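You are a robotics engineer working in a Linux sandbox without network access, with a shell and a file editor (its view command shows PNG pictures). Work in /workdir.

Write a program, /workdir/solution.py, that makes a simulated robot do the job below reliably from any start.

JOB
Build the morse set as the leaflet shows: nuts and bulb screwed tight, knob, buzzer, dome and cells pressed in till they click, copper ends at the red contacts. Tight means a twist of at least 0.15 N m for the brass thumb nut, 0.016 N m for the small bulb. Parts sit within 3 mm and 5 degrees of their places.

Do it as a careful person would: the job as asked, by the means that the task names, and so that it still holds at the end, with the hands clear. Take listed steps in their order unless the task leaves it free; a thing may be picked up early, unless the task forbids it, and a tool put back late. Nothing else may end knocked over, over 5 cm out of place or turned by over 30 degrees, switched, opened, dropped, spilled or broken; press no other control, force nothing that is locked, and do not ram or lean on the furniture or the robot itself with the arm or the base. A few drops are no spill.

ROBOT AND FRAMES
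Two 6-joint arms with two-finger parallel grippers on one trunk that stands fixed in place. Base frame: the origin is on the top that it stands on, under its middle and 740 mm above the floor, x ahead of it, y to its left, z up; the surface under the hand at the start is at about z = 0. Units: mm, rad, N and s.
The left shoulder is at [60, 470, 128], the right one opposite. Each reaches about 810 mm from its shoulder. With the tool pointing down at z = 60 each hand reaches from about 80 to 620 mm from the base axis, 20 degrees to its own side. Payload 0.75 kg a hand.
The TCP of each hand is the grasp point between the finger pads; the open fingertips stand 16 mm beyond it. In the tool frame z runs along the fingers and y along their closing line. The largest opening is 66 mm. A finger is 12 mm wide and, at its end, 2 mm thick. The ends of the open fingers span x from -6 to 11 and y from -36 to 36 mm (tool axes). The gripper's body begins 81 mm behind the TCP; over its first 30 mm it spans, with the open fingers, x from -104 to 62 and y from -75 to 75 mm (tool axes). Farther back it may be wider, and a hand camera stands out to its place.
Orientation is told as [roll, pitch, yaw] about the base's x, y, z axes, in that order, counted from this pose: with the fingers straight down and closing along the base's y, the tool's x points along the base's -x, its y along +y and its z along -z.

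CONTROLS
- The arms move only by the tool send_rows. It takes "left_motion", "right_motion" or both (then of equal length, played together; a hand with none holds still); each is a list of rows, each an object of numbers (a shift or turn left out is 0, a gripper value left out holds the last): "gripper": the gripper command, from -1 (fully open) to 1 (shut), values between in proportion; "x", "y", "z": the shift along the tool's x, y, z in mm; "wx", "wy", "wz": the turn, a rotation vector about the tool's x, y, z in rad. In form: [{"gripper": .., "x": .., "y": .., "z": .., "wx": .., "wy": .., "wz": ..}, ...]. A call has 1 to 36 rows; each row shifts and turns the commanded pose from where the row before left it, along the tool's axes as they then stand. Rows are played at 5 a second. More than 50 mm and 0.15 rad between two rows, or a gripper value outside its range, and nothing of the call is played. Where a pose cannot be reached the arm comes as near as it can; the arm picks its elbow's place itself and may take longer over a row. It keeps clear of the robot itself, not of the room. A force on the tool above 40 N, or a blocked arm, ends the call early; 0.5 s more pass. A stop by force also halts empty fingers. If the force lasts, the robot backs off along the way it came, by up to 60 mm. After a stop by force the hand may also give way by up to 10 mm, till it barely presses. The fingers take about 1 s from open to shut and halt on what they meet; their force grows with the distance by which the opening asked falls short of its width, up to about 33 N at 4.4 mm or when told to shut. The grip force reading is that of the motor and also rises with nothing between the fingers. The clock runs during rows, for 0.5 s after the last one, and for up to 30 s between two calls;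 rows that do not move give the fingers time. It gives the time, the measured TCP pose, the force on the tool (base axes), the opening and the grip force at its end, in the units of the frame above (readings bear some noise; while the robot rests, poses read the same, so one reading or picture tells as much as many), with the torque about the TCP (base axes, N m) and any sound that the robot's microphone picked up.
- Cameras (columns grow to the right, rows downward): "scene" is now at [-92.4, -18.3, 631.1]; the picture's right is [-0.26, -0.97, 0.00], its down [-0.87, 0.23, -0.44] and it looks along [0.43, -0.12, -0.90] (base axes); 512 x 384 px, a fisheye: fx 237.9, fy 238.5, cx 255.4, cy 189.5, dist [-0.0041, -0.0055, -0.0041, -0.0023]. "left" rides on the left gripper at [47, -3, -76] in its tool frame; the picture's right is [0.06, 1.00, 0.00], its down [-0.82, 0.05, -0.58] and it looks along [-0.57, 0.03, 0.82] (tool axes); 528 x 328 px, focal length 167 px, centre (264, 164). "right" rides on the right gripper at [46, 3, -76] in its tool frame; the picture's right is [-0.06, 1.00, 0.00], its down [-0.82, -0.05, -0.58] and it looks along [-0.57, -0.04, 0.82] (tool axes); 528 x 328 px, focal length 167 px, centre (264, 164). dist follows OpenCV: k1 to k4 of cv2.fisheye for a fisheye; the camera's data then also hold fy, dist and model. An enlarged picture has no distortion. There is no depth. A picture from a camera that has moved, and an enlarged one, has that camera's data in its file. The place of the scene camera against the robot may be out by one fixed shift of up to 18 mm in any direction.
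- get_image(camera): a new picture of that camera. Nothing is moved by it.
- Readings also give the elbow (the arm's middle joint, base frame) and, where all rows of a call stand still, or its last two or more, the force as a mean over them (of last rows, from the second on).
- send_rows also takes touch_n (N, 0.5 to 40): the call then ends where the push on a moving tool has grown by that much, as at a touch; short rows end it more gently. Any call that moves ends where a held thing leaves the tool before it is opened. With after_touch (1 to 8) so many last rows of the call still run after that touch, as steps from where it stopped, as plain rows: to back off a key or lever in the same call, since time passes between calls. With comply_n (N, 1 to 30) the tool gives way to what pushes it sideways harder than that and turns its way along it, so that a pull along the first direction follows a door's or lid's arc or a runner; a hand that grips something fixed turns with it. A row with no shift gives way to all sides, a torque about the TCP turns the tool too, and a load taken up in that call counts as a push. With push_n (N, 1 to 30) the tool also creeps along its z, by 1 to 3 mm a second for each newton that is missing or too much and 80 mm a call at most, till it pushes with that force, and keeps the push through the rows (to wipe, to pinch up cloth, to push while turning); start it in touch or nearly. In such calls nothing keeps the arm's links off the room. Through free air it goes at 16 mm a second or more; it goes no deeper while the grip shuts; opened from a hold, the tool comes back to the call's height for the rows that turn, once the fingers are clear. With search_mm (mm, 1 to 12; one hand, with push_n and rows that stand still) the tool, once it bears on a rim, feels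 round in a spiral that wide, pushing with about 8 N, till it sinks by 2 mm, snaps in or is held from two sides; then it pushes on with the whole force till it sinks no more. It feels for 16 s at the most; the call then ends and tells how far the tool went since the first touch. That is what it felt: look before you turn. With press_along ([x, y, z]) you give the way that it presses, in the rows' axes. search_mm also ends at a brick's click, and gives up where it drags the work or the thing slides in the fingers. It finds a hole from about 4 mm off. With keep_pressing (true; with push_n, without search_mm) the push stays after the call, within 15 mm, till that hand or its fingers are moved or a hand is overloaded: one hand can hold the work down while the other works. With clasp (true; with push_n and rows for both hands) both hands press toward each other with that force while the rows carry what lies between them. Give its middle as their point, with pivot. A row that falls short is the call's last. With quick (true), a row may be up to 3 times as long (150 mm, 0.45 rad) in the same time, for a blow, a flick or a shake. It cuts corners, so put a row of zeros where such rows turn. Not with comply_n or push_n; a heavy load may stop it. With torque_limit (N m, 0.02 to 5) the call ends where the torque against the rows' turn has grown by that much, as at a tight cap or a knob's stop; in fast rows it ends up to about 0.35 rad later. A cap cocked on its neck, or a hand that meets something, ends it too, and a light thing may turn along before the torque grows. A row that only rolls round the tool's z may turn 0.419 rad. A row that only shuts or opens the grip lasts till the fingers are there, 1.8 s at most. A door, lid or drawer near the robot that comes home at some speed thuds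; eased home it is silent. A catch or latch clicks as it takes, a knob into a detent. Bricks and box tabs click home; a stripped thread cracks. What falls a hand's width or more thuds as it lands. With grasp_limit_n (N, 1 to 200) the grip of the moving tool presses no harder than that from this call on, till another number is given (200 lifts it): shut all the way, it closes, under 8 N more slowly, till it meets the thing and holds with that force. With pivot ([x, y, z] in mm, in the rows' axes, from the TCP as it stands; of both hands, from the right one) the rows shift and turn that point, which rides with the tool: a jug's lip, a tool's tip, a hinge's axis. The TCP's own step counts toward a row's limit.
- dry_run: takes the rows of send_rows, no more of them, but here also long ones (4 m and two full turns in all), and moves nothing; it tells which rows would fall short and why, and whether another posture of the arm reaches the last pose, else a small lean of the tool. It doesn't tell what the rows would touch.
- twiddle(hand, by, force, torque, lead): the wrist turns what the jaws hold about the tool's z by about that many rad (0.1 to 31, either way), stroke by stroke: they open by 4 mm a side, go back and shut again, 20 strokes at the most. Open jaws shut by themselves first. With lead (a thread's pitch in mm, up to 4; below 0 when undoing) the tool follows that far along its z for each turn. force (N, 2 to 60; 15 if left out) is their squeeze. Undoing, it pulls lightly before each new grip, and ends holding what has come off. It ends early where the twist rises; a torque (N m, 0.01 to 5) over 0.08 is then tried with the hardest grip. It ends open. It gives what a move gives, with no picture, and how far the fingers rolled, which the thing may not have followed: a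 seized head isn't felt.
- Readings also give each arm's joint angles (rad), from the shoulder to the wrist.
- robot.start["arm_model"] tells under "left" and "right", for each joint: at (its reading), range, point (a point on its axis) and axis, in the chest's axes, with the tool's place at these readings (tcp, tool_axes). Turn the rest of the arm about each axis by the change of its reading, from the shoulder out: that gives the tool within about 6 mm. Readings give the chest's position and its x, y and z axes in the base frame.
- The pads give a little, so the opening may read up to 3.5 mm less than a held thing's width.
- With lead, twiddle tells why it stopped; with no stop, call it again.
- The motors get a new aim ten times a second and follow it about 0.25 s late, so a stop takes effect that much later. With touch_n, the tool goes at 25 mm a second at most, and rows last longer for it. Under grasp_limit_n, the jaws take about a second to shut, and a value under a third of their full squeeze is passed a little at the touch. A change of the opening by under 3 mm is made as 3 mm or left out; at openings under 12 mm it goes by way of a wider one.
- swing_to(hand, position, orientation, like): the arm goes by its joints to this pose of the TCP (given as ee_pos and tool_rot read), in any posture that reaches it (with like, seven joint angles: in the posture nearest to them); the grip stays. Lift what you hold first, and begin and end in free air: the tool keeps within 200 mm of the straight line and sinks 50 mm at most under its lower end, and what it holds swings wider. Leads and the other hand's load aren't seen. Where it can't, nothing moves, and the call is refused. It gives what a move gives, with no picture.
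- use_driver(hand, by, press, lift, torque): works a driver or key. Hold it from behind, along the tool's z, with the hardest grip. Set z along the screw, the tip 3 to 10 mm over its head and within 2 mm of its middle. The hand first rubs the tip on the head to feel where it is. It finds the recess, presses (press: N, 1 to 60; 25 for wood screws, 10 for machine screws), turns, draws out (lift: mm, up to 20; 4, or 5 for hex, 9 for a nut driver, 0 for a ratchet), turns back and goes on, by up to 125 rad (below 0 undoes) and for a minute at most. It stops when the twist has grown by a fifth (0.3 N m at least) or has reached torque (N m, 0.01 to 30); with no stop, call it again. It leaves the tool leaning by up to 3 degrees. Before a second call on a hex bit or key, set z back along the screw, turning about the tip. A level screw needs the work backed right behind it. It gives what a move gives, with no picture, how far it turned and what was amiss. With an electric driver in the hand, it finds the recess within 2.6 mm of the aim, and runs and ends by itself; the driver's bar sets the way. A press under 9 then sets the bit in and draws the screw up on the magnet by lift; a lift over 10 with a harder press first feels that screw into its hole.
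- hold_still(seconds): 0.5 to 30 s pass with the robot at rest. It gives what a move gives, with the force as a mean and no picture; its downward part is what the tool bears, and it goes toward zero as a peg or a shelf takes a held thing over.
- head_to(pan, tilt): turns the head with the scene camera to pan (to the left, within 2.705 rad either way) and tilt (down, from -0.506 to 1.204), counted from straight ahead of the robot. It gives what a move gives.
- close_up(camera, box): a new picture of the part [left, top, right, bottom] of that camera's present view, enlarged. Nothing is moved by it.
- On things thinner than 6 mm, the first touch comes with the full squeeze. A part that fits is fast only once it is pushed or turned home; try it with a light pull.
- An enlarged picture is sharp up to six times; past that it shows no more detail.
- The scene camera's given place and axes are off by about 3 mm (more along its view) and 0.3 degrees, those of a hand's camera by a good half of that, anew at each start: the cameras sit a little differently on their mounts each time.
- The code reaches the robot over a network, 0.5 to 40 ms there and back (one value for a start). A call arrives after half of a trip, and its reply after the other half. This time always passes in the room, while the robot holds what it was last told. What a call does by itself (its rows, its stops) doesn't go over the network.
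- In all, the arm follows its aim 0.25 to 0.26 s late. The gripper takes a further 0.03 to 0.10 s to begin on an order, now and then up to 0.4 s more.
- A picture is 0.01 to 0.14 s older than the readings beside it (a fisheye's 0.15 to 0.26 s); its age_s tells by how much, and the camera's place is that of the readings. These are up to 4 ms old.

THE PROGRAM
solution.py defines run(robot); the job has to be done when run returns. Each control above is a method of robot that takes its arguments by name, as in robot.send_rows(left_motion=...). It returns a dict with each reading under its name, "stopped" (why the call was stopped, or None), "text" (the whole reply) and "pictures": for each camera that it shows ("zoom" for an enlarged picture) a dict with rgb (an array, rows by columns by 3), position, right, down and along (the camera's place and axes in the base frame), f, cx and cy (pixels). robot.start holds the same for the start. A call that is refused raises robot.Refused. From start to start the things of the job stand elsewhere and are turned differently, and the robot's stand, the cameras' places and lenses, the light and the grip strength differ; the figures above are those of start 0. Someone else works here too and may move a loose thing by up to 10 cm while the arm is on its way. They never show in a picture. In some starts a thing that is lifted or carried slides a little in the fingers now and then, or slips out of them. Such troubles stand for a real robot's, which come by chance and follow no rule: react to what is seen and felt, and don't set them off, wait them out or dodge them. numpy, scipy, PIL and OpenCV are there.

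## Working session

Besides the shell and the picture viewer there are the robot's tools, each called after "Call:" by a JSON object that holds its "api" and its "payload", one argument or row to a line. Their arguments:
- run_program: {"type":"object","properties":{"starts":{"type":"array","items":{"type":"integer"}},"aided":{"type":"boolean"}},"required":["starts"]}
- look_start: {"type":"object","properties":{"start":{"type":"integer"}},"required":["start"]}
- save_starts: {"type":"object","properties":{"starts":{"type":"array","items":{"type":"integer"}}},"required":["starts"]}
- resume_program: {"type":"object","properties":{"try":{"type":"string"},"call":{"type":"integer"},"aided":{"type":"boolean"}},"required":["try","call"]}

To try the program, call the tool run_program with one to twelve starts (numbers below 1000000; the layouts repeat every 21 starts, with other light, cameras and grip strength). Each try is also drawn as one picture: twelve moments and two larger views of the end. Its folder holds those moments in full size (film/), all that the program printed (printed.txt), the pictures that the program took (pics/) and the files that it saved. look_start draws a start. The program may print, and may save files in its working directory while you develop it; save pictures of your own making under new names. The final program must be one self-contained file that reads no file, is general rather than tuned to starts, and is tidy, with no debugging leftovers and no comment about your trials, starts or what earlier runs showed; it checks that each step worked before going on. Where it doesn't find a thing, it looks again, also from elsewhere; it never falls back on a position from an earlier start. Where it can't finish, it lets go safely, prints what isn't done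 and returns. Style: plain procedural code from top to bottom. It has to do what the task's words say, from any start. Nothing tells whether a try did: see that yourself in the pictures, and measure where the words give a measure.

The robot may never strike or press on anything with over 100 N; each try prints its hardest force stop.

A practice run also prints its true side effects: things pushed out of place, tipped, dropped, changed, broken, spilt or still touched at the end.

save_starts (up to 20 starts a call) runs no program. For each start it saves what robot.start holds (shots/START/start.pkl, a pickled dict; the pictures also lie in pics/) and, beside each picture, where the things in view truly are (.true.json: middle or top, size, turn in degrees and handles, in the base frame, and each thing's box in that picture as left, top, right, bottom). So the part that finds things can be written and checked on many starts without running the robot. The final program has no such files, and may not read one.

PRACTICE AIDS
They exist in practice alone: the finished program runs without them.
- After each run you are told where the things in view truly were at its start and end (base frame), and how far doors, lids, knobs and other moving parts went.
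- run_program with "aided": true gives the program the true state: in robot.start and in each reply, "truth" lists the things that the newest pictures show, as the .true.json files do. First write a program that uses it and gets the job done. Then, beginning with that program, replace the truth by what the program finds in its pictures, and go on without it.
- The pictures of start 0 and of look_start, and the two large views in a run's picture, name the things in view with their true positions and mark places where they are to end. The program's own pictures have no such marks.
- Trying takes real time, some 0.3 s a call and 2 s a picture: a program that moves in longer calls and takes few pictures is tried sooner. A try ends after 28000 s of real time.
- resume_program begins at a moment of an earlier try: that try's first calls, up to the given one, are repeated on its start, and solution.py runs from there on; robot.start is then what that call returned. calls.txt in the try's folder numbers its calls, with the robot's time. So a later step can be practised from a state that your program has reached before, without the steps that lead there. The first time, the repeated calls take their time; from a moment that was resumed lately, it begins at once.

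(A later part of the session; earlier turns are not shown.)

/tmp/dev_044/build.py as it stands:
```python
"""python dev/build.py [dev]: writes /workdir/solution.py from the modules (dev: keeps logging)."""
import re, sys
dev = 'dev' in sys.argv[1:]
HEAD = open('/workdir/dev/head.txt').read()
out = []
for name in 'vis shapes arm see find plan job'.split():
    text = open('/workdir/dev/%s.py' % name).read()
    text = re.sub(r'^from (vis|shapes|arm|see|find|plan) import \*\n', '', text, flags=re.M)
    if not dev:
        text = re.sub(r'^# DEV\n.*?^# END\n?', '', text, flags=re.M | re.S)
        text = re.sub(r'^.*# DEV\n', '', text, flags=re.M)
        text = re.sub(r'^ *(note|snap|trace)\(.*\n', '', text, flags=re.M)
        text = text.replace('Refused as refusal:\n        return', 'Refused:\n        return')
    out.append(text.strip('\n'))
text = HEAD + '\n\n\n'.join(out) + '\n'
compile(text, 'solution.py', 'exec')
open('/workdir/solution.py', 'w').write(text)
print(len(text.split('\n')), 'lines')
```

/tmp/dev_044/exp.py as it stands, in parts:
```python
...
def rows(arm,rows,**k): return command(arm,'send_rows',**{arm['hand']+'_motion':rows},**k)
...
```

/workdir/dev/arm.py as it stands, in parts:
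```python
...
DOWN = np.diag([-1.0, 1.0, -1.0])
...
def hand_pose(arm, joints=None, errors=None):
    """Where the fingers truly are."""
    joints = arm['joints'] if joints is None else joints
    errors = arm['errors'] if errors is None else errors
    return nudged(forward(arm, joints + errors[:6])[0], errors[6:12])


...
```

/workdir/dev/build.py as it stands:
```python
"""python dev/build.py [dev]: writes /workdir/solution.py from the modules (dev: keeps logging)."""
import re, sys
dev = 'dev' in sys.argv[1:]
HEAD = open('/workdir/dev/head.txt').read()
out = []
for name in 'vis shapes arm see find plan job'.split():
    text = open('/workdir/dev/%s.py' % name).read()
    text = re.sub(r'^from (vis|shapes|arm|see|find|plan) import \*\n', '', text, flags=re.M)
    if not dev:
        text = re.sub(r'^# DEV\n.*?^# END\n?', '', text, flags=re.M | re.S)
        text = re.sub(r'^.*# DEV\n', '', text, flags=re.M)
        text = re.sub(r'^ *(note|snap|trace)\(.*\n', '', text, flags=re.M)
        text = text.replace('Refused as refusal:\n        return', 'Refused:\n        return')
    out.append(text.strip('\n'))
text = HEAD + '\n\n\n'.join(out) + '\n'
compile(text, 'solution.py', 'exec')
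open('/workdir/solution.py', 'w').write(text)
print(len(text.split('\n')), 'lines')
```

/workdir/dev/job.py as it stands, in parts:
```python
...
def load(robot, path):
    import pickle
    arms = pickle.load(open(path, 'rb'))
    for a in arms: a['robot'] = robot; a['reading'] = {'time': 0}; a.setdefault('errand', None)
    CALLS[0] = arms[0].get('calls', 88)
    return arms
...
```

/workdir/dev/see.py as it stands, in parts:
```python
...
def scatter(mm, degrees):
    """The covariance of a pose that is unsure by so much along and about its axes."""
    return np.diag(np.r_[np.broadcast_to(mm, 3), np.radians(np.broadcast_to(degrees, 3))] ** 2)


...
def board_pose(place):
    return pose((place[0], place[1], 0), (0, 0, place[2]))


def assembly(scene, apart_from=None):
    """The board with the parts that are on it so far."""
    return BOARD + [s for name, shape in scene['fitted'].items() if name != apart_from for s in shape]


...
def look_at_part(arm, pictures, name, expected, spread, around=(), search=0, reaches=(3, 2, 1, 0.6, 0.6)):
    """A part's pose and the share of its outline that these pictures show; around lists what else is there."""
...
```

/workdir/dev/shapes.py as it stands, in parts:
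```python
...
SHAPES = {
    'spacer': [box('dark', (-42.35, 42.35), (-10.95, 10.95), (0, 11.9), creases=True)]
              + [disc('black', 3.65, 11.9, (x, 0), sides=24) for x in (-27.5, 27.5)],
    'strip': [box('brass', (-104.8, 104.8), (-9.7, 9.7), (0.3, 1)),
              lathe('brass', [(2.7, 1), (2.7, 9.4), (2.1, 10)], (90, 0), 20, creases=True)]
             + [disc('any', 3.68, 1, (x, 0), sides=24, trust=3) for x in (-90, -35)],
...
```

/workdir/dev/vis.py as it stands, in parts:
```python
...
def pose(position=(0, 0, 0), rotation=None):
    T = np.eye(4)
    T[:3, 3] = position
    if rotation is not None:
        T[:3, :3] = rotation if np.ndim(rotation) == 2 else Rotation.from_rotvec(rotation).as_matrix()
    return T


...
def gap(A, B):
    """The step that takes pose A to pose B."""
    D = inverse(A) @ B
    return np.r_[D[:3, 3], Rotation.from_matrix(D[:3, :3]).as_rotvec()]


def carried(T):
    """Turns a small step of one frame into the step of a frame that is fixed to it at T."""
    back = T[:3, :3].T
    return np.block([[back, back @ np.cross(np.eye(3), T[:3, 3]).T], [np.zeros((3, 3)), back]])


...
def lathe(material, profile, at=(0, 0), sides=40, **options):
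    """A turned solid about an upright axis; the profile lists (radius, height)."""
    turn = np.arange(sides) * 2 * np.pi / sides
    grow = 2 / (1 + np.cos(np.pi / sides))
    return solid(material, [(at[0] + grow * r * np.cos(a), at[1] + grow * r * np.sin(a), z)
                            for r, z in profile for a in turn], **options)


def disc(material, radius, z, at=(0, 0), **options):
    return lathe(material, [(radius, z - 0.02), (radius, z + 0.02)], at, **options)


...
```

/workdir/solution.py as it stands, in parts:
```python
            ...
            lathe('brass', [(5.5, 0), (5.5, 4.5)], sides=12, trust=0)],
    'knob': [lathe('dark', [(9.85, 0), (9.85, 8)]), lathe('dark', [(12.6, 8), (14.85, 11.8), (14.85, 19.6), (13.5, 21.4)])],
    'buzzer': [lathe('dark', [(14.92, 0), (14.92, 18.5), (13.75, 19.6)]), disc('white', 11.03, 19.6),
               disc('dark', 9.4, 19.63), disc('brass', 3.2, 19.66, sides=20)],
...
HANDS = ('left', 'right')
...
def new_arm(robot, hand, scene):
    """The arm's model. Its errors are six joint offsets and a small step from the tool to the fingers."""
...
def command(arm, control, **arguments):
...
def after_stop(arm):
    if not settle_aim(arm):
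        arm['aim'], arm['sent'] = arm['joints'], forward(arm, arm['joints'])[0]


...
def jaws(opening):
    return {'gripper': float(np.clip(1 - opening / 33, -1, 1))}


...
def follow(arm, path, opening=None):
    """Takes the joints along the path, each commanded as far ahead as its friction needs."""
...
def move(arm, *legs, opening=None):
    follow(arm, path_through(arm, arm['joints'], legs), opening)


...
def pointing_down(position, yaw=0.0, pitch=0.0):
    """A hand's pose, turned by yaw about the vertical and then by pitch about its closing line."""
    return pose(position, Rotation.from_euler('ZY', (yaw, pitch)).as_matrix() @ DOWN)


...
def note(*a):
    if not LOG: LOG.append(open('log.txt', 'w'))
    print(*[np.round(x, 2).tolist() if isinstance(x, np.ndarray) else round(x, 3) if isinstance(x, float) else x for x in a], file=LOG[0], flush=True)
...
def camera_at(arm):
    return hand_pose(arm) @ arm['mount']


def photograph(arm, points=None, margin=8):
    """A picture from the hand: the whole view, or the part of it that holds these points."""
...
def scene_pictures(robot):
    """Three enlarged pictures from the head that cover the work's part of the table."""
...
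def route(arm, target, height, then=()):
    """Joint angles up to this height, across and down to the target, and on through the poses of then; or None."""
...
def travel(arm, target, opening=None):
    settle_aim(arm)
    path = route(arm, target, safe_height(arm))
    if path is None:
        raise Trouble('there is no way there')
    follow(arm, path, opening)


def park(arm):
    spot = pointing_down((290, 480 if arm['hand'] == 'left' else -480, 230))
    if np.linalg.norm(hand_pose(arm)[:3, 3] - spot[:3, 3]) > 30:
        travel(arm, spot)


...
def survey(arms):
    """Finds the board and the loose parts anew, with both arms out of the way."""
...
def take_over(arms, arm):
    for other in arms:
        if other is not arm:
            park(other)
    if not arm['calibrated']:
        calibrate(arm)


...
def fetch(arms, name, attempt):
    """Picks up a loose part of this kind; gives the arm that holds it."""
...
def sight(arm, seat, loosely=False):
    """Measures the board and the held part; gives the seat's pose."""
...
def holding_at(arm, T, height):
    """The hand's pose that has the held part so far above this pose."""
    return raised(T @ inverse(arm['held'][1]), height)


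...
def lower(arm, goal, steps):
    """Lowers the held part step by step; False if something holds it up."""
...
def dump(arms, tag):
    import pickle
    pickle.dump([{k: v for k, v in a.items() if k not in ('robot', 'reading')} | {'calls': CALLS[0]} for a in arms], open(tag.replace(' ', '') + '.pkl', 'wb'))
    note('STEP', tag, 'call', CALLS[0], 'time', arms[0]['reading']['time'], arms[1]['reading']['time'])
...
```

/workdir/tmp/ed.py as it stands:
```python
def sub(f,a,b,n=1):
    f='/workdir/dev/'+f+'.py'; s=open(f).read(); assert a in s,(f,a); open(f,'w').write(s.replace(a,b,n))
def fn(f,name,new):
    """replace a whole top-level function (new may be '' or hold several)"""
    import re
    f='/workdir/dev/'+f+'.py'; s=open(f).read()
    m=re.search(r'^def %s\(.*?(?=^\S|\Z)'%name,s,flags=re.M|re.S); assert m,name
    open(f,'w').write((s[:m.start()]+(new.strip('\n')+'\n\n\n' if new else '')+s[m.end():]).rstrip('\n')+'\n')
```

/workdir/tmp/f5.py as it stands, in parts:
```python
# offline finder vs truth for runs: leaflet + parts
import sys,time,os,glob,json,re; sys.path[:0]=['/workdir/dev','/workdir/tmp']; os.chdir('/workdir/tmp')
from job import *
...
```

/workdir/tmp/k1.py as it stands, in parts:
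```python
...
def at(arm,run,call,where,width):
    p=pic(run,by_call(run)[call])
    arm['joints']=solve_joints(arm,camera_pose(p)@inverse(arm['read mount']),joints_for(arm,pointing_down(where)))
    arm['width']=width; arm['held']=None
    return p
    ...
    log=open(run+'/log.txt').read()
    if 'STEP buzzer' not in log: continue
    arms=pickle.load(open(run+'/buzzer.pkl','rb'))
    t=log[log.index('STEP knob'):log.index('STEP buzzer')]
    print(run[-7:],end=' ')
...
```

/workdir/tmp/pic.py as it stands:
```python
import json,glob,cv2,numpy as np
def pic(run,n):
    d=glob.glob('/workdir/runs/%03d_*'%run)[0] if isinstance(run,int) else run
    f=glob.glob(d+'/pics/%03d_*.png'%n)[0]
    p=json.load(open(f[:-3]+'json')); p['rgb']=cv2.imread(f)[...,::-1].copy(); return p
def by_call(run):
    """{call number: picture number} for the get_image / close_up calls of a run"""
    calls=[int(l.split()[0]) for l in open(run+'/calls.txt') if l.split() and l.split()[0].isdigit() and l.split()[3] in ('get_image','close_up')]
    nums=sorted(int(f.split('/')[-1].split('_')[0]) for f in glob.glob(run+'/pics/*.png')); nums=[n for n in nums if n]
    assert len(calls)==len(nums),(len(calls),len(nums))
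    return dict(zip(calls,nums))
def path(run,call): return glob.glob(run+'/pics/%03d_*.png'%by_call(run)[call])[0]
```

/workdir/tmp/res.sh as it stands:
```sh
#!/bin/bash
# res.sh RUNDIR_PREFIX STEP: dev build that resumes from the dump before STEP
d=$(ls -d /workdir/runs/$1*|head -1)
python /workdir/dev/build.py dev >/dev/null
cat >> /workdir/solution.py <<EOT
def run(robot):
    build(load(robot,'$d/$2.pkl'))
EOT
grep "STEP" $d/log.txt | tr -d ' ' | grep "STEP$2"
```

```bash
cd /workdir && cat > tmp/k2.py <<'E'
import re,glob,sys,numpy as np
step,nxt=sys.argv[2],sys.argv[3]
for run in sorted(glob.glob('/workdir/runs/'+sys.argv[1])):
    log=open(run+'/log.txt').read()
    if 'STEP '+step not in log: continue
    t=log[log.index('STEP '+step):]; t=t[:t.index('STEP '+nxt)] if 'STEP '+nxt in t else t
    out=[run[-7:]]; held=None; prev=''
    for l in t.split('\n'):
        if l.startswith('KNOB SEAT'): out.append('seat'+l[9:].replace(' ',''))
        if l.startswith('PLAN') and 'direct' in l: out.append(l.split()[2][0]+l[l.index('['):].replace(' ',''))
        if l.startswith('  held'): held=eval(l[6:].replace('] [','],['))
        if l.startswith('  off seat'): off=eval(l[10:]); 
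        if l.startswith('  off seat') and off[2]<6: out.append('IN(%.1f,%.1f,%.1f t%.0f)'%(*off[:3],held[1][1]))
        if l.startswith('  error ') and held and prev.count('send_rows') and 'off seat' in prev2: e=eval(l[7:]); out.append('(%.1f,%.1f,%.0f t%.0f)'%(*e,held[1][1]))
        if l.startswith('  fitted'): out.append('fit(%.1f,%.1f,%.1f)'%tuple(eval(l[8:])[:3]))
        if l.startswith('TROUBLE'): out.append('T')
        prev2,prev=prev,l
    print(' '.join(out))
E
python tmp/k2.py '04[45]_*' knob buzzer
```

```text
start10 IN(0.2,1.0,4.6 t0) (-0.1,0.3,1 t0) IN(-0.0,0.1,1.0 t1) r[0.0,0.0] r[0.0,0.0] (1.0,-0.3,5 t-0) (0.9,-0.2,4 t-1) (-0.2,-0.3,0 t-1) IN(-0.4,-0.4,1.6 t-1) fit(-1.5,-0.5,0.4)
start11 (-0.6,0.3,1 t-4) IN(-2.2,0.5,1.2 t1) (0.9,0.5,1 t1) IN(0.4,0.4,1.0 t1) r[0.0,0.0] r[0.0,0.0] (0.3,0.8,5 t-0) (0.5,0.1,6 t-0) (0.5,0.1,6 t-0) (-0.1,0.4,6 t-1) (-0.5,0.7,6 t-1) (0.2,0.0,6 t-1) T (-0.0,0.3,6 t-1) (-0.2,1.4,6 t-1) (1.3,-0.2,6 t-1) (1.0,0.3,6 t-1) (0.7,-0.1,6 t-1) (0.3,0.2,6 t-1) T (0.3,-0.2,6 t-1) (0.1,0.2,6 t-1) (-0.3,0.6,6 t-2) (0.1,0.4,6 t-2) (0.3,0.2,6 t-2) (0.7,0.5,5 t-2) T r[180.0,0.0] (0.5,0.5,6 t-0) (1.3,0.6,6 t-0) (0.7,-0.1,5 t-5) (-0.8,-0.2,1 t-5) IN(-1.3,-0.6,2.2 t-5) fit(-1.8,-0.6,-1.9)
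start12 l[0.0,0.0] (-0.8,0.1,1 t-0) IN(-1.0,-0.8,4.4 t-0) fit(-1.0,-0.3,0.3)
_start2 l[0.0,0.0] (0.2,-0.9,6 t-0) (-1.4,-0.4,-1 t-0) IN(-1.2,-0.6,1.7 t-0) fit(-1.3,-0.2,0.2)
_start3 l[0.0,0.0] l[0.0,0.0] (-0.4,-0.2,0 t-5) IN(0.3,-0.8,3.7 t-5) fit(-1.1,-0.5,0.0)
_start5 IN(0.5,-0.2,4.5 t0) (0.6,-0.9,-0 t0) IN(0.3,-0.7,-0.5 t0) r[0.0,0.0] r[0.0,0.0] (0.7,0.2,5 t-0) (0.4,-0.1,5 t-1) (-0.2,-0.8,-0 t-1) IN(-0.2,-0.4,2.7 t-1) fit(-0.6,-0.3,0.9)
_start6 l[0.0,0.0] (-0.2,0.5,5 t-5) (1.0,-0.1,1 t-6) IN(0.6,-0.7,1.2 t-6) fit(-0.7,-0.7,-0.2)
_start7 l[0.0,0.0] T l[60.0,0.0] (0.8,-0.9,5 t-0) (-0.2,0.6,3 t-6) IN(-1.1,0.4,1.4 t-6) fit(-1.0,0.1,-2.9) T fit(-1.9,0.1,-2.5) fit(-2.0,-0.1,-0.3)
_start8 l[0.0,0.0] (0.2,-0.3,8 t-5) T T T T T
_start9 T IN(0.5,1.3,3.9 t1) (0.5,-0.1,0 t1) IN(0.3,0.0,-0.4 t1) r[30.0,0.0] (0.1,0.8,0 t-0) IN(0.9,0.3,1.9 t-4) fit(-0.2,0.7,0.6)
start13 seat[85.12,-55.12,31.0] r[0.0,-60.0] (0.1,-0.8,4 t-5) (-0.7,0.2,5 t-8) (-0.8,0.4,5 t-8) (-0.3,-0.2,5 t-8) (0.3,-0.4,5 t-8) (0.3,0.6,6 t-8) T (0.1,-0.9,0 t-8) IN(1.0,-0.1,2.5 t-8) fit(0.4,0.0,0.6)
start14 seat[84.81,-55.2,31.0] r[0.0,-60.0] (0.6,1.2,4 t-0) (0.3,1.9,4 t-5) (-0.1,2.6,4 t-8) (-0.4,-0.0,3 t-8) (0.2,1.8,4 t-8) (0.6,2.5,4 t-8) T (1.2,0.5,4 t-12) (0.3,-0.0,3 t-12) (-0.3,-0.1,3 t-12) (-0.2,0.5,3 t-12) (0.6,0.7,4 t-12) (-0.6,0.2,3 t-12) T (0.7,2.4,4 t-14) (0.9,2.1,3 t-14) (0.5,1.5,3 t-14) (-0.4,0.7,3 t-15) (-0.3,0.6,3 t-15) IN(-0.8,0.0,5.7 t-15) (-0.6,0.7,3 t-15) T seat[84.76,-55.18,31.0] r[180.0,-60.0] (-0.7,0.8,4 t-6) (0.1,1.4,4 t-6) (-0.9,1.2,4 t-9) (-0.0,1.8,4 t-9) (0.6,2.1,4 t-9) (0.6,2.3,4 t-9) T (0.3,1.0,4 t-11) (0.7,1.6,4 t-11) (-0.6,-0.2,-0 t-11) IN(-0.2,-0.6,2.7 t-11) fit(-0.0,-1.0,-1.5)
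start15 seat[85.05,-55.28,31.0] r[0.0,-60.0] (-0.1,1.3,5 t-0) (-0.5,1.0,5 t-7) (0.5,-0.3,1 t-7) IN(-0.1,0.4,2.2 t-7) fit(0.4,0.1,0.7)
start16 seat[84.52,-55.2,31.0] r[0.0,-60.0] (-0.5,2.0,5 t-5) (-0.1,0.8,4 t-6) (-0.1,0.4,4 t-6) (-0.6,-0.2,1 t-6) IN(-0.1,0.5,2.6 t-6) fit(0.2,0.0,0.6)
start17 seat[84.52,-55.53,31.0] r[0.0,-60.0] (0.3,0.5,5 t-0) (-0.3,0.9,5 t-0) (-0.3,0.5,5 t-7) (-0.8,1.0,5 t-9) (-0.1,1.5,5 t-10) (-0.2,-0.3,4 t-10) T (-0.9,1.0,4 t-10) (-0.1,0.3,-0 t-10) IN(-0.8,-0.0,2.7 t-10) fit(0.2,0.1,0.8)
start18 seat[84.51,-56.08,31.0] l[0.0,-60.0] (1.8,0.2,4 t-4) (-0.4,0.9,4 t-4) (-0.3,-1.2,6 t-4) (-0.1,-0.9,4 t-4) (0.1,0.2,5 t-4) (0.2,0.2,4 t-4) T (0.8,0.1,4 t-4) (0.3,-0.2,4 t-4) (0.6,0.2,4 t-4) (0.4,-0.3,4 t-4) (0.5,-0.6,6 t-5) (0.1,-1.2,5 t-5) T (0.1,0.4,4 t-5) (0.0,-1.0,3 t-5) IN(0.9,-0.5,0.8 t-5) fit(-0.2,-0.8,-1.6)
start19 seat[84.77,-56.35,31.0] r[0.0,-60.0] (0.2,0.5,6 t-0) (0.4,0.5,5 t-5) (-0.1,-0.2,5 t-5) (0.3,-0.4,5 t-5) (0.3,0.8,5 t-8) (-0.2,0.9,5 t-11) T (0.4,-0.3,1 t-11) IN(0.7,0.2,1.8 t-11) fit(0.5,0.2,0.4)
start21 seat[84.54,-55.32,31.0] r[0.0,-60.0] (0.8,-0.0,4 t-5) (0.2,-0.0,3 t-8) (0.4,-0.9,-0 t-8) IN(0.0,-0.1,2.6 t-8) fit(0.0,0.2,-0.2)
start29 seat[84.99,-55.1,31.0] r[0.0,-60.0] (0.0,0.3,1 t-0) IN(2.0,-0.0,1.6 t-6) fit(0.6,-0.1,0.7)
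start30 seat[85.17,-55.07,31.0] r[0.0,-60.0] (-0.5,0.6,5 t-6) (0.2,1.5,5 t-6) (0.6,-0.5,-1 t-6) IN(0.4,0.4,1.9 t-6) fit(0.4,-0.0,0.1)
```

```bash
cd /workdir && cat > tmp/k3.py <<'E'
from k1 import *
import job; job.note=lambda *a:None
V={'old':SHAPES['knob'],
 'a':[lathe('dark', [(9.85, 0), (9.85, 8)]), lathe('dark', [(12.6, 8), (14.85, 11.8), (14.85, 19.6), (13.6, 21.2)],trust=.3), disc('any',13.6,21.2,trust=1.5)],
 'b':[lathe('dark', [(9.85, 0), (9.85, 8)],trust=.3), lathe('dark', [(12.6, 8), (14.85, 11.8), (14.85, 19.0), (13.5, 21.1)],trust=.15), disc('dark',13.6,21.2,trust=2)],
 'c':[lathe('dark', [(9.85, 0), (9.85, 8)]), lathe('dark', [(12.6, 8), (14.85, 11.8), (14.85, 19.0), (13.6, 21.2)],trust=1), disc('any',13.6,21.2,trust=1)],
}
for run in sorted(glob.glob('/workdir/runs/045_*')):
    log=open(run+'/log.txt').read()
    arms=pickle.load(open(run+'/buzzer.pkl','rb'))
    t=log[log.index('STEP knob'):log.index('STEP buzzer')]
    t=t[re.search('PLAN knob \w+ direct',t).start():]
    m=re.search(r'#(\d+) (.) send_rows \d+  t \S+ \[([^\]]*)\] w (2\d\.\d)[^\n]*\nboard',t)
    arm=arms['lr'.index(m.group(2))]; where=eval(m.group(3)); n=int(m.group(1))
    P=[at(arm,run,n+k,where,float(m.group(4))) for k in (1,2)]
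    h=re.search(r'  held (\[.*?\])',t); h0=pose(eval(h.group(1)),DOWN)
    print(run[-7:],arm['hand'][0],h.group(1).replace(' ',''),end='')
    for k,sh in V.items():
        SHAPES['knob']=sh; held=h0; arm['held']=('knob',held)
        about_tips = carried(pose((-3, 0, -16)) @ held); o=''
        for mm, degrees, reaches in (((0.5, 0.25, 0.3), (0.3, 0.4, 0.3), (1, 0.6, 0.5)),((2, 0.3, 2), (0.4, 4, 0.4), (3, 2, 1, 0.6, 0.6))):
            spread = about_tips @ scatter(mm, degrees) @ about_tips.T
            T, share = look_at_part(arm, P, 'knob', hand_pose(arm) @ held, spread, [(assembly(arm['scene'],'knob'),board_pose(arm['scene']['place']))], 0, reaches)
            g=gap(hand_pose(arm)@held,T); o+=' %.2f(%.1f %.1f %.1f %.1f)'%(share,*g[:3],np.degrees(g[4]))
        print(' |',k,o,end='')
    print()
E
cd tmp && python k3.py 2>&1 | grep -v Warn
```

```text
  t=t[re.search('PLAN knob \w+ direct',t).start():]
start13 r [2.75,-0.17,28.62] | old  0.83(-0.9 -0.0 -0.1 -0.1) 0.92(0.1 0.0 -0.1 -5.0) | a  0.65(-0.7 0.1 0.3 -0.0) 0.67(-1.5 0.1 0.9 1.3) | b  0.94(-0.6 0.0 -0.1 0.0) 0.99(-1.4 0.1 1.1 0.1) | c  0.65(-0.7 0.0 0.2 -0.0) 0.69(-1.7 0.1 1.0 1.7)
start14 r [3.94,-0.08,29.42] | old  0.93(0.0 0.0 -0.0 -0.1) 0.92(1.4 -0.0 -0.7 -4.7) | a  0.80(0.3 0.0 -0.0 0.1) 0.79(0.2 0.0 0.0 0.4) | b  0.97(0.2 0.0 0.1 0.0) 0.98(-0.1 0.0 0.5 0.3) | c  0.76(0.3 -0.0 0.0 0.1) 0.77(0.1 0.0 0.1 0.5)
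start15 r [2.49,-0.17,29.15] | old  0.94(0.0 0.0 0.0 -0.1) 0.90(1.3 0.0 -0.5 -5.0) | a  0.72(0.3 0.1 0.1 0.1) 0.72(-0.2 0.1 0.3 1.2) | b  0.97(0.2 0.0 0.1 0.0) 0.99(-0.3 0.1 0.8 0.1) | c  0.70(0.2 0.1 0.1 0.1) 0.70(-0.4 0.1 0.4 1.6)
start16 r [1.3,-0.15,30.4] | old  0.76(-1.0 -0.0 -0.1 -0.0) 0.91(0.2 0.0 -0.2 -5.9) | a  0.66(-1.0 0.1 0.4 -0.1) 0.67(-1.4 0.1 0.7 0.4) | b  0.96(-0.7 0.0 -0.1 0.1) 0.98(-1.6 0.1 1.1 0.2) | c  0.62(-1.0 0.1 0.3 -0.1) 0.66(-1.5 0.1 0.8 0.6)
start17 r [3.18,-0.02,28.71] | old  0.91(-0.1 -0.0 0.1 -0.1) 0.92(1.3 -0.1 -0.5 -4.8) | a  0.62(0.2 -0.0 0.2 0.2) 0.63(-0.5 0.2 5.2 -11.0) | b  0.98(0.2 -0.0 0.1 0.0) 0.99(-0.4 0.0 0.9 0.2) | c  0.67(0.1 0.0 0.2 0.1) 0.63(-0.7 0.1 0.6 2.2)
start18 l [2.66,-0.04,30.48] | old  0.90(-0.9 -0.0 0.1 -0.1) 0.92(0.0 -0.0 0.0 -3.7) | a  0.67(-0.5 0.1 0.2 -0.0) 0.71(-1.6 -0.2 5.3 -9.5) | b  0.94(-0.4 0.1 -0.0 0.0) 0.98(-1.2 0.0 1.2 -0.5) | c  0.62(-0.5 0.1 0.2 -0.0) 0.75(-1.7 0.0 1.0 2.1)
start19 r [3.77,-0.05,28.16] | old  0.90(0.0 -0.0 -0.1 -0.1) 0.92(1.5 -0.1 -0.8 -4.9) | a  0.71(0.4 -0.0 -0.1 0.2) 0.64(-0.1 0.3 4.5 -10.7) | b  0.96(0.2 -0.0 0.1 0.0) 0.98(-0.1 -0.0 0.5 0.1) | c  0.70(0.4 -0.1 -0.0 0.1) 0.73(-0.3 0.0 0.2 1.6)
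start21 r [2.28,-0.24,30.49] | old  0.81(-1.0 0.1 -0.1 -0.1) 0.90(0.0 0.1 -0.1 -4.9) | a  0.59(-0.8 0.1 0.3 -0.1) 0.58(-1.5 0.1 0.9 1.0) | b  0.95(-0.6 0.1 -0.1 0.1) 0.97(-1.5 0.1 0.8 1.5) | c  0.60(-0.9 0.1 0.3 -0.0) 0.64(-1.5 0.1 0.9 1.0)
start29 r [2.65,-0.04,29.1] | old  0.88(0.0 -0.0 0.0 -0.1) 0.91(1.7 -0.1 -0.7 -5.8) | a  0.83(0.4 -0.0 0.0 0.1) 0.82(0.3 -0.0 0.0 0.3) | b  0.97(0.2 -0.0 0.1 0.0) 0.98(-0.2 0.0 0.7 0.3) | c  0.74(0.4 -0.1 0.0 0.1) 0.76(0.2 -0.0 0.1 0.5)
start30 r [1.72,-0.13,29.18] | old  0.75(-1.0 -0.0 -0.1 -0.0) 0.93(0.1 0.0 -0.1 -6.0) | a  0.78(-1.1 0.1 0.4 -0.1) 0.77(-1.4 0.1 0.7 0.5) | b  0.96(-0.8 0.0 -0.1 0.1) 0.97(-1.6 0.1 0.8 0.8) | c  0.71(-1.1 0.1 0.3 -0.1) 0.71(-1.4 0.1 0.7 0.5)
```

```bash
cd /workdir && cat > tmp/e2.py <<'E'
import sys; sys.path.insert(0,'/workdir/tmp')
from ed import *
sub('shapes',"""    'knob': [lathe('dark', [(9.85, 0), (9.85, 8)]), lathe('dark', [(12.6, 8), (14.85, 11.8), (14.85, 19.6), (13.5, 21.4)])],
""","""    'knob': [lathe('dark', [(9.85, 0), (9.85, 8)], trust=0.3), disc('dark', 13.62, 21.2, trust=2),
             lathe('dark', [(12.6, 8), (14.85, 11.8), (14.85, 19), (13.5, 21.1)], trust=0.15)],
""")
E
python tmp/e2.py; tmp/res.sh 045_start14 knob; cat >> solution.py <<'E'
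def put_on(arm, seat, steps):
    hover, stop = steps[0][0][1] + 3.5, steps[-1][-1][1]
    travel(arm, holding_at(arm, board_pose(arm['scene']['place']) @ seat, hover + 7))
    goal = sight(arm, seat, True)
    move(arm, (holding_at(arm, goal, hover), 1.5))
    goal = sight(arm, seat)
    ok = lower(arm, pose((1.2, 1.2, 0)) @ goal, steps)
    note('LOWER', ok)
    r = command(arm, 'send_rows', **{arm['hand'] + '_motion': [{'x': 0}] * 5}, push_n=8, search_mm=3)
    after_stop(arm)
    goal = sight(arm, seat, True)
    return goal
SEATS = {k: v for k, v in SEATS.items() if k in ('spacer', 'strip', 'nut 1', 'nut 2', 'knob')}
E
```

```text
STEPknobcall361time550.0344.0
```

Call:
{"api": "resume_program", "payload": {
  "try": "045_start14",
  "call": 361
}}

```text
start 14: the program ran to its end; ended at 847 s after 176 calls; force stops 0; side effects: none; picture: runs/046_start14/film.png
truly, at the start (base frame, mm): morse board middle [178.0, -43.0, 20.0], turned -85.0 degrees; spacer block middle [233.0, 190.0, 10.0], turned 0.0 degrees; brass strip middle [165.0, 265.0, 21.0], turned 0.0 degrees; brass thumb nut middle [153.0, 189.0, 11.0], turned 90.0 degrees; brass thumb nut middle [107.0, 189.0, 11.0], turned 90.0 degrees; round cell middle [219.0, -267.0, 17.0], turned -90.0 degrees; round cell middle [219.0, -337.0, 17.0], turned 90.0 degrees; key knob middle [62.0, 189.0, 15.0], turned 90.0 degrees; buzzer middle [144.0, -262.0, 14.0], turned 90.0 degrees; lamp dome middle [144.0, -342.0, 23.0], turned 90.0 degrees; orange t-shirt middle [289.0, 547.0, 31.0], its own corners (two of the hem, then the upper outer ends) [[321.0, 558.0, 9.0], [295.0, 565.0, 1.0], [231.0, 633.0, 1.0], [316.0, 447.0, 2.0]], the middle of its top edge [245.0, 530.0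, 2.0], 21% lying open; buzzer parts tray middle [169.0, -302.0, 7.0], turned -90.0 degrees; magnifying glass middle [630.0, 560.0, 9.0], turned -65.0 degrees; morse set leaflet middle [440.0, -83.0, 133.0], turned -93.0 degrees; key parts tray middle [165.0, 225.0, 10.0], turned -90.0 degrees
truly, at the end (base frame, mm): morse board middle [174.0, -29.0, 20.0], turned -93.0 degrees; spacer block middle [122.0, 40.0, 24.0], turned -92.0 degrees; brass strip middle [119.0, -22.0, 35.0], turned -93.0 degrees; brass thumb nut middle [123.0, 68.0, 39.0], turned 165.0 degrees; brass thumb nut middle [121.0, 13.0, 39.0], turned 119.0 degrees; round cell middle [219.0, -267.0, 17.0], turned -90.0 degrees; round cell middle [219.0, -337.0, 17.0], turned 90.0 degrees; key knob middle [56.0, -153.0, 13.0], turned -37.0 degrees; buzzer middle [144.0, -262.0, 14.0], turned 90.0 degrees; lamp dome middle [144.0, -342.0, 23.0], turned 90.0 degrees; orange t-shirt middle [289.0, 547.0, 31.0], its own corners (two of the hem, then the upper outer ends) [[321.0, 558.0, 9.0], [295.0, 565.0, 1.0], [231.0, 633.0, 1.0], [316.0, 447.0, 2.0]], the middle of its top edge [245.0, 530.0, 2.0], 21% lying open; buzzer parts tray middle [169.0, -302.0, 7.0], turned -90.0 degrees; key parts tray middle [165.0, 225.0, 10.0], turned -90.0 degrees; tape measure middle [650.0, -530.0, 33.0], turned -70.0 degrees; magnifying glass middle [630.0, 560.0, 9.0], turned -65.0 degrees; offcut bin middle [620.0, -680.0, 63.0], turned -90.0 degrees
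knob: the knob does not click in
knob: the knob is not where it was
knob: the knob is not where it was
knob: the knob is not where it was
knob: the knob is not where it was
Not done: knob
```

```bash
cd /workdir && sed -n '/PLAN knob right/,$p' runs/046_start14/log.txt | grep -v "snap\|errors\|^board" | cut -c1-420 | sed -n '8,75p'
```

```text
   #407 r send_rows 27  t 632.6 [161.49, -42.8, 101.11] w 66.0 F [0.1, -1.3, -0.7]
knob 1.0 [0.83, 0.59, -0.06, 0.0, -0.0, -0.61] sd [0.22, 0.18, 0.46, 0.3, 0.3, 4.83]
   #409 r send_rows 13  t 635.9 [164.67, -40.26, 68.81] w 46.0 F [2.5, 6.7, -0.1]
knob 0.969 [0.04, -0.38, -0.05, 0.0, 0.0, -0.15] sd [0.23, 0.13, 0.41, 0.3, 0.3, 2.24]
   #411 r send_rows 16  t 639.9 [163.41, -42.46, 47.39] w 46.0 F [0.0, -2.0, -1.6]
  error [0.38, -0.42, 0.89]
  error [0.38, -0.42, 0.89]
   #412 r send_rows 2  t 640.9 [163.5, -42.86, 47.49] w 46.0 F [0.5, 0.4, -0.6]
   #413 r send_rows 3 {'grasp_limit_n': 200} t 642.4 [163.9, -42.77, 47.69] w 28.5 F [0.8, -0.2, 0.6]
   #414 r send_rows 20  t 647.0 [163.9, -43.28, 90.11] w 28.5 F [1.2, 3.6, -1.3]
   #415 r swing_to 0  t 647.7 [163.9, -43.28, 90.11] w 28.5 F [0.4, 3.6, 1.2]
   #417 r send_rows 32  t 654.8 [114.84, -116.09, 83.01] w 28.5 F [-0.5, -1.3, -1.8]
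knob 0.962 [-0.74, -0.03, -0.14, 0.0, 0.02, 0.0] sd [0.19, 0.1, 0.24, 0.3, 0.4, 0.3]
knob 0.969 [-0.96, -0.02, 0.02, 0.0, 0.51, -0.0] sd [0.56, 0.12, 0.45, 0.4, 2.07, 0.4]
  held [4.25, -0.03, 29.63] [0.02, 0.11, -0.04]
  off seat [-1.3, -1.11, 22.46, -0.11, -0.09, 0.08]
   #420 r send_rows 9  t 657.4 [117.39, -116.79, 75.83] w 28.5 F [0.4, -1.0, -1.3]
knob 0.971 [-0.05, 0.01, 0.04, -0.0, 0.03, 0.0] sd [0.19, 0.09, 0.24, 0.3, 0.39, 0.3]
  held [4.3, -0.02, 29.58] [0.02, 0.14, -0.04]
  off seat [0.26, 0.64, 15.34, -0.03, 0.03, 0.05]
   #423 r send_rows 13  t 660.8 [118.03, -114.35, 68.32] w 28.5 F [0.1, 0.4, 8.5]
  error [0.21, 1.45, 4.67]
LOWER False
   #424 r send_rows 5 {'push_n': 8, 'search_mm': 3} t 677.9 [116.19, -115.59, 66.92] w 28.5 F [2.3, -5.7, 10.0] the right tool went since the first touch: [-1.7, -1.6, -1.4]
   #425 r swing_to 0  t 678.7 [116.1, -115.19, 67.02] w 28.5 F [-0.7, 4.1, -0.5]
knob 0.95 [0.9, -0.11, 0.31, -0.0, 0.03, 0.0] sd [0.2, 0.09, 0.25, 0.3, 0.39, 0.3]
knob 0.976 [0.39, -0.06, 1.36, -0.0, -0.96, 0.0] sd [0.55, 0.12, 0.47, 0.4, 2.17, 0.4]
  held [3.4, -0.13, 29.28] [0.02, 0.16, -0.05]
  off seat [-1.42, 1.5, 6.79, 1.6, 1.56, -0.63]
   #428 r send_rows 5  t 680.5 [116.03, -115.37, 66.92] w 28.5 F [-0.5, -9.2, 19.2]
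   #429 r send_rows 5  t 682.1 [116.22, -114.95, 66.93] w 28.5 F [0.2, -2.2, 24.5]
   #430 r send_rows 5  t 683.6 [116.22, -114.76, 66.73] w 28.5 F [-1.0, -6.9, 26.5]
   #431 r send_rows 5  t 685.2 [116.22, -114.95, 66.14] w 28.5 F [0.1, 0.0, 30.8]
   #432 r send_rows 5  t 686.7 [116.32, -115.07, 63.47] w 28.5 F [1.2, 1.6, 31.2]
TROUBLE knob the knob does not click in call 432
   #433 l swing_to 0  t 687.5 [289.74, 479.07, 230.86] w 45.8 F [0.2, 0.0, 1.7]
   #434 r swing_to 0  t 688.2 [116.32, -115.07, 63.37] w 28.5 F [-0.1, 2.2, -1.4]
   #435 r send_rows 2  t 689.2 [116.12, -114.56, 63.37] w 28.5 F [0.5, 4.5, -0.3]
   #436 r send_rows 3  t 690.5 [117.32, -114.88, 63.66] w 42.5 F [0.0, -2.1, -2.2]
   #437 r send_rows 16  t 694.3 [117.44, -114.35, 87.53] w 42.5 F [1.0, 2.2, -0.4]
   #438 r swing_to 0  t 695.1 [117.55, -114.36, 87.52] w 42.5 F [0.7, 4.0, -0.3]
   #440 r send_rows 27  t 701.1 [289.63, -479.93, 229.11] w 42.5 F [-1.7, -0.4, -3.5]
scene board 0.85 [172.41, -29.78, 2.52] -92.458
light [1.04, 1.11, 1.23]
scene tray 0.82 [162.63, 224.95, -0.14] 0.018
scene tray 0.709 [167.34, -303.37, 0.2] 0.374
scene knob 0.754 [56.48, -149.61, 0.0] [0.0, 0.0, 0.17]
   #446 r swing_to 0  t 709.4 [290.04, -479.94, 229.61] w 42.5 F [2.6, 0.7, 2.0]
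   #448 r send_rows 27  t 715.5 [115.15, -114.96, 83.21] w 46.5 F [-0.5, -5.0, -3.3]
knob 0.0 [0.01, 0.09, -0.02, -0.03, 0.0, -0.0] sd [1.5, 1.34, 1.99, 1.49, 1.5, 1.5]
  fitted [0.01, 0.09, -0.02, -0.03, 0.0, -0.0]
knob 0.0 [0.0, 0.02, -0.0, -0.0, 0.0, 0.0] sd [1.5, 1.48, 2.0, 1.5, 1.5, 1.5]
  fitted [0.0, 0.02, 2.0, -0.0, 0.0, 0.0]
PLAN knob right direct 18 [30.0, -60.0]
   #455 r swing_to 0  t 717.6 [115.23, -115.0, 83.42] w 46.5 F [-0.3, -0.5, -1.3]
   #457 r send_rows 25  t 723.2 [59.77, -147.3, 83.51] w 66.0 F [0.3, -0.4, -1.5]
knob 0.194 [-2.74, -3.76, 0.0, 0.0, -0.0, 0.07] sd [0.4, 0.5, 0.5, 0.3, 0.3, 6.07]
TROUBLE knob the knob is not where it was call 458
   #459 l swing_to 0  t 724.0 [289.34, 478.97, 230.14] w 45.8 F [0.5, -0.2, -0.4]
   #460 r swing_to 0  t 724.8 [59.77, -147.3, 83.61] w 66.0 F [-0.6, 1.0, -1.6]
   #461 r swing_to 0  t 725.5 [59.77, -147.3, 83.61] w 66.0 F [0.2, 0.9, -2.1]
   #463 r send_rows 22  t 730.5 [289.34, -480.15, 228.86] w 66.0 F [-3.2, 0.3, -3.4]
scene board 0.849 [172.39, -29.77, 2.55] -92.464
light [1.04, 1.11, 1.23]
scene tray 0.824 [162.62, 224.94, -0.15] 0.023
scene tray 0.712 [167.32, -303.35, 0.2] 0.377
scene knob 0.752 [56.5, -149.56, 0.0] [0.0, 0.0, 0.3]
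   #469 l swing_to 0  t 738.1 [289.74, 478.97, 230.66] w 45.8 F [2.8, 0.4, 1.1]
```

```bash
cd /workdir && cat > tmp/x_drop.py <<'E'


import pickle, random
def truth_now(robot, arm):
    r = robot.get_image(camera='scene')
    return r.get('truth')

def run(robot):
    scene = {'place': np.array([170.0, 0, -np.pi / 2]), 'leaflet': pose((400, 0, 0)), 'trays': [], 'loose': [],
             'fitted': {}, 'seats': dict(SEATS)}
    arms = [new_arm(robot, hand, scene) for hand in HANDS]
    rnd = random.Random(int(robot.start['left_ee_pos'][0] * 10))
    survey(arms)
    global send
    plain = send
    for name in ['cell 1', 'dome', 'bulb', 'buzzer', 'cell 2', 'knob', 'nut 1', 'nut 2', 'spacer', 'strip']:
        try:
            arm = fetch(arms, name, 0)
            def dropping(arm, rows, **o):
                k = rnd.randrange(0, max(1, len(rows) - 6))
                rows[k].update(jaws(arm['width'] + 8))
                note('DROP', name, k, len(rows))
                return plain(arm, rows, **o)
            send = dropping
            try:
                travel(arm, holding_at(arm, board_pose(scene['place']) @ arm['errand']['seat'], 45))
            finally:
                send = plain
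                arm['held'] = arm['errand'] = None
        except Trouble as t:
            note('TROUBLE', name, t)
            for arm in arms: after_stop(arm); arm['held'] = arm['errand'] = None
    for arm in arms: park(arm)
    tr = truth_now(robot, arms[0])
    Z = scene_pictures(robot)
    data = {'truth': tr, 'zooms': Z, 'looks': [], 'scene': scene}
    things = tr['things'] if isinstance(tr, dict) else tr
    for t in sorted(things, key=lambda t: t['centre'][1]):
        if t['name'] in ('spacer block', 'brass strip', 'brass thumb nut', 'round cell', 'key knob', 'buzzer', 'small bulb', 'lamp dome'):
            print(t['name'], t['centre'], 'tilt', t['tilt'], end='; ')
            arm = arms[int(t['centre'][1] < -20)]
            try:
                take_over(arms, arm)
                for yaw in (0, -0.8, 0.8, -1.6, 1.6):
                    path = route(arm, pointing_down(np.array(t['centre']) + (0, 0, 72), yaw), 110)
                    if path is not None: break
                else: continue
                follow(arm, path, 66)
                p = photograph(arm, np.array(t['centre']) + np.array([(a, b, 0) for a in (-15, 15) for b in (-15, 15)]) * (6 if 'strip' in t['name'] else 1), 38)
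                data['looks'].append({'truth': t, 'picture': p, 'camera': camera_at(arm), 'mount': arm['mount'], 'width': arm['width']})
            except Trouble as e:
                note('TROUBLE', e); after_stop(arm)
    pickle.dump(data, open('drop.pkl', 'wb'))
E
python dev/build.py dev && cat tmp/x_drop.py >> solution.py
```

```text
1620 lines
```

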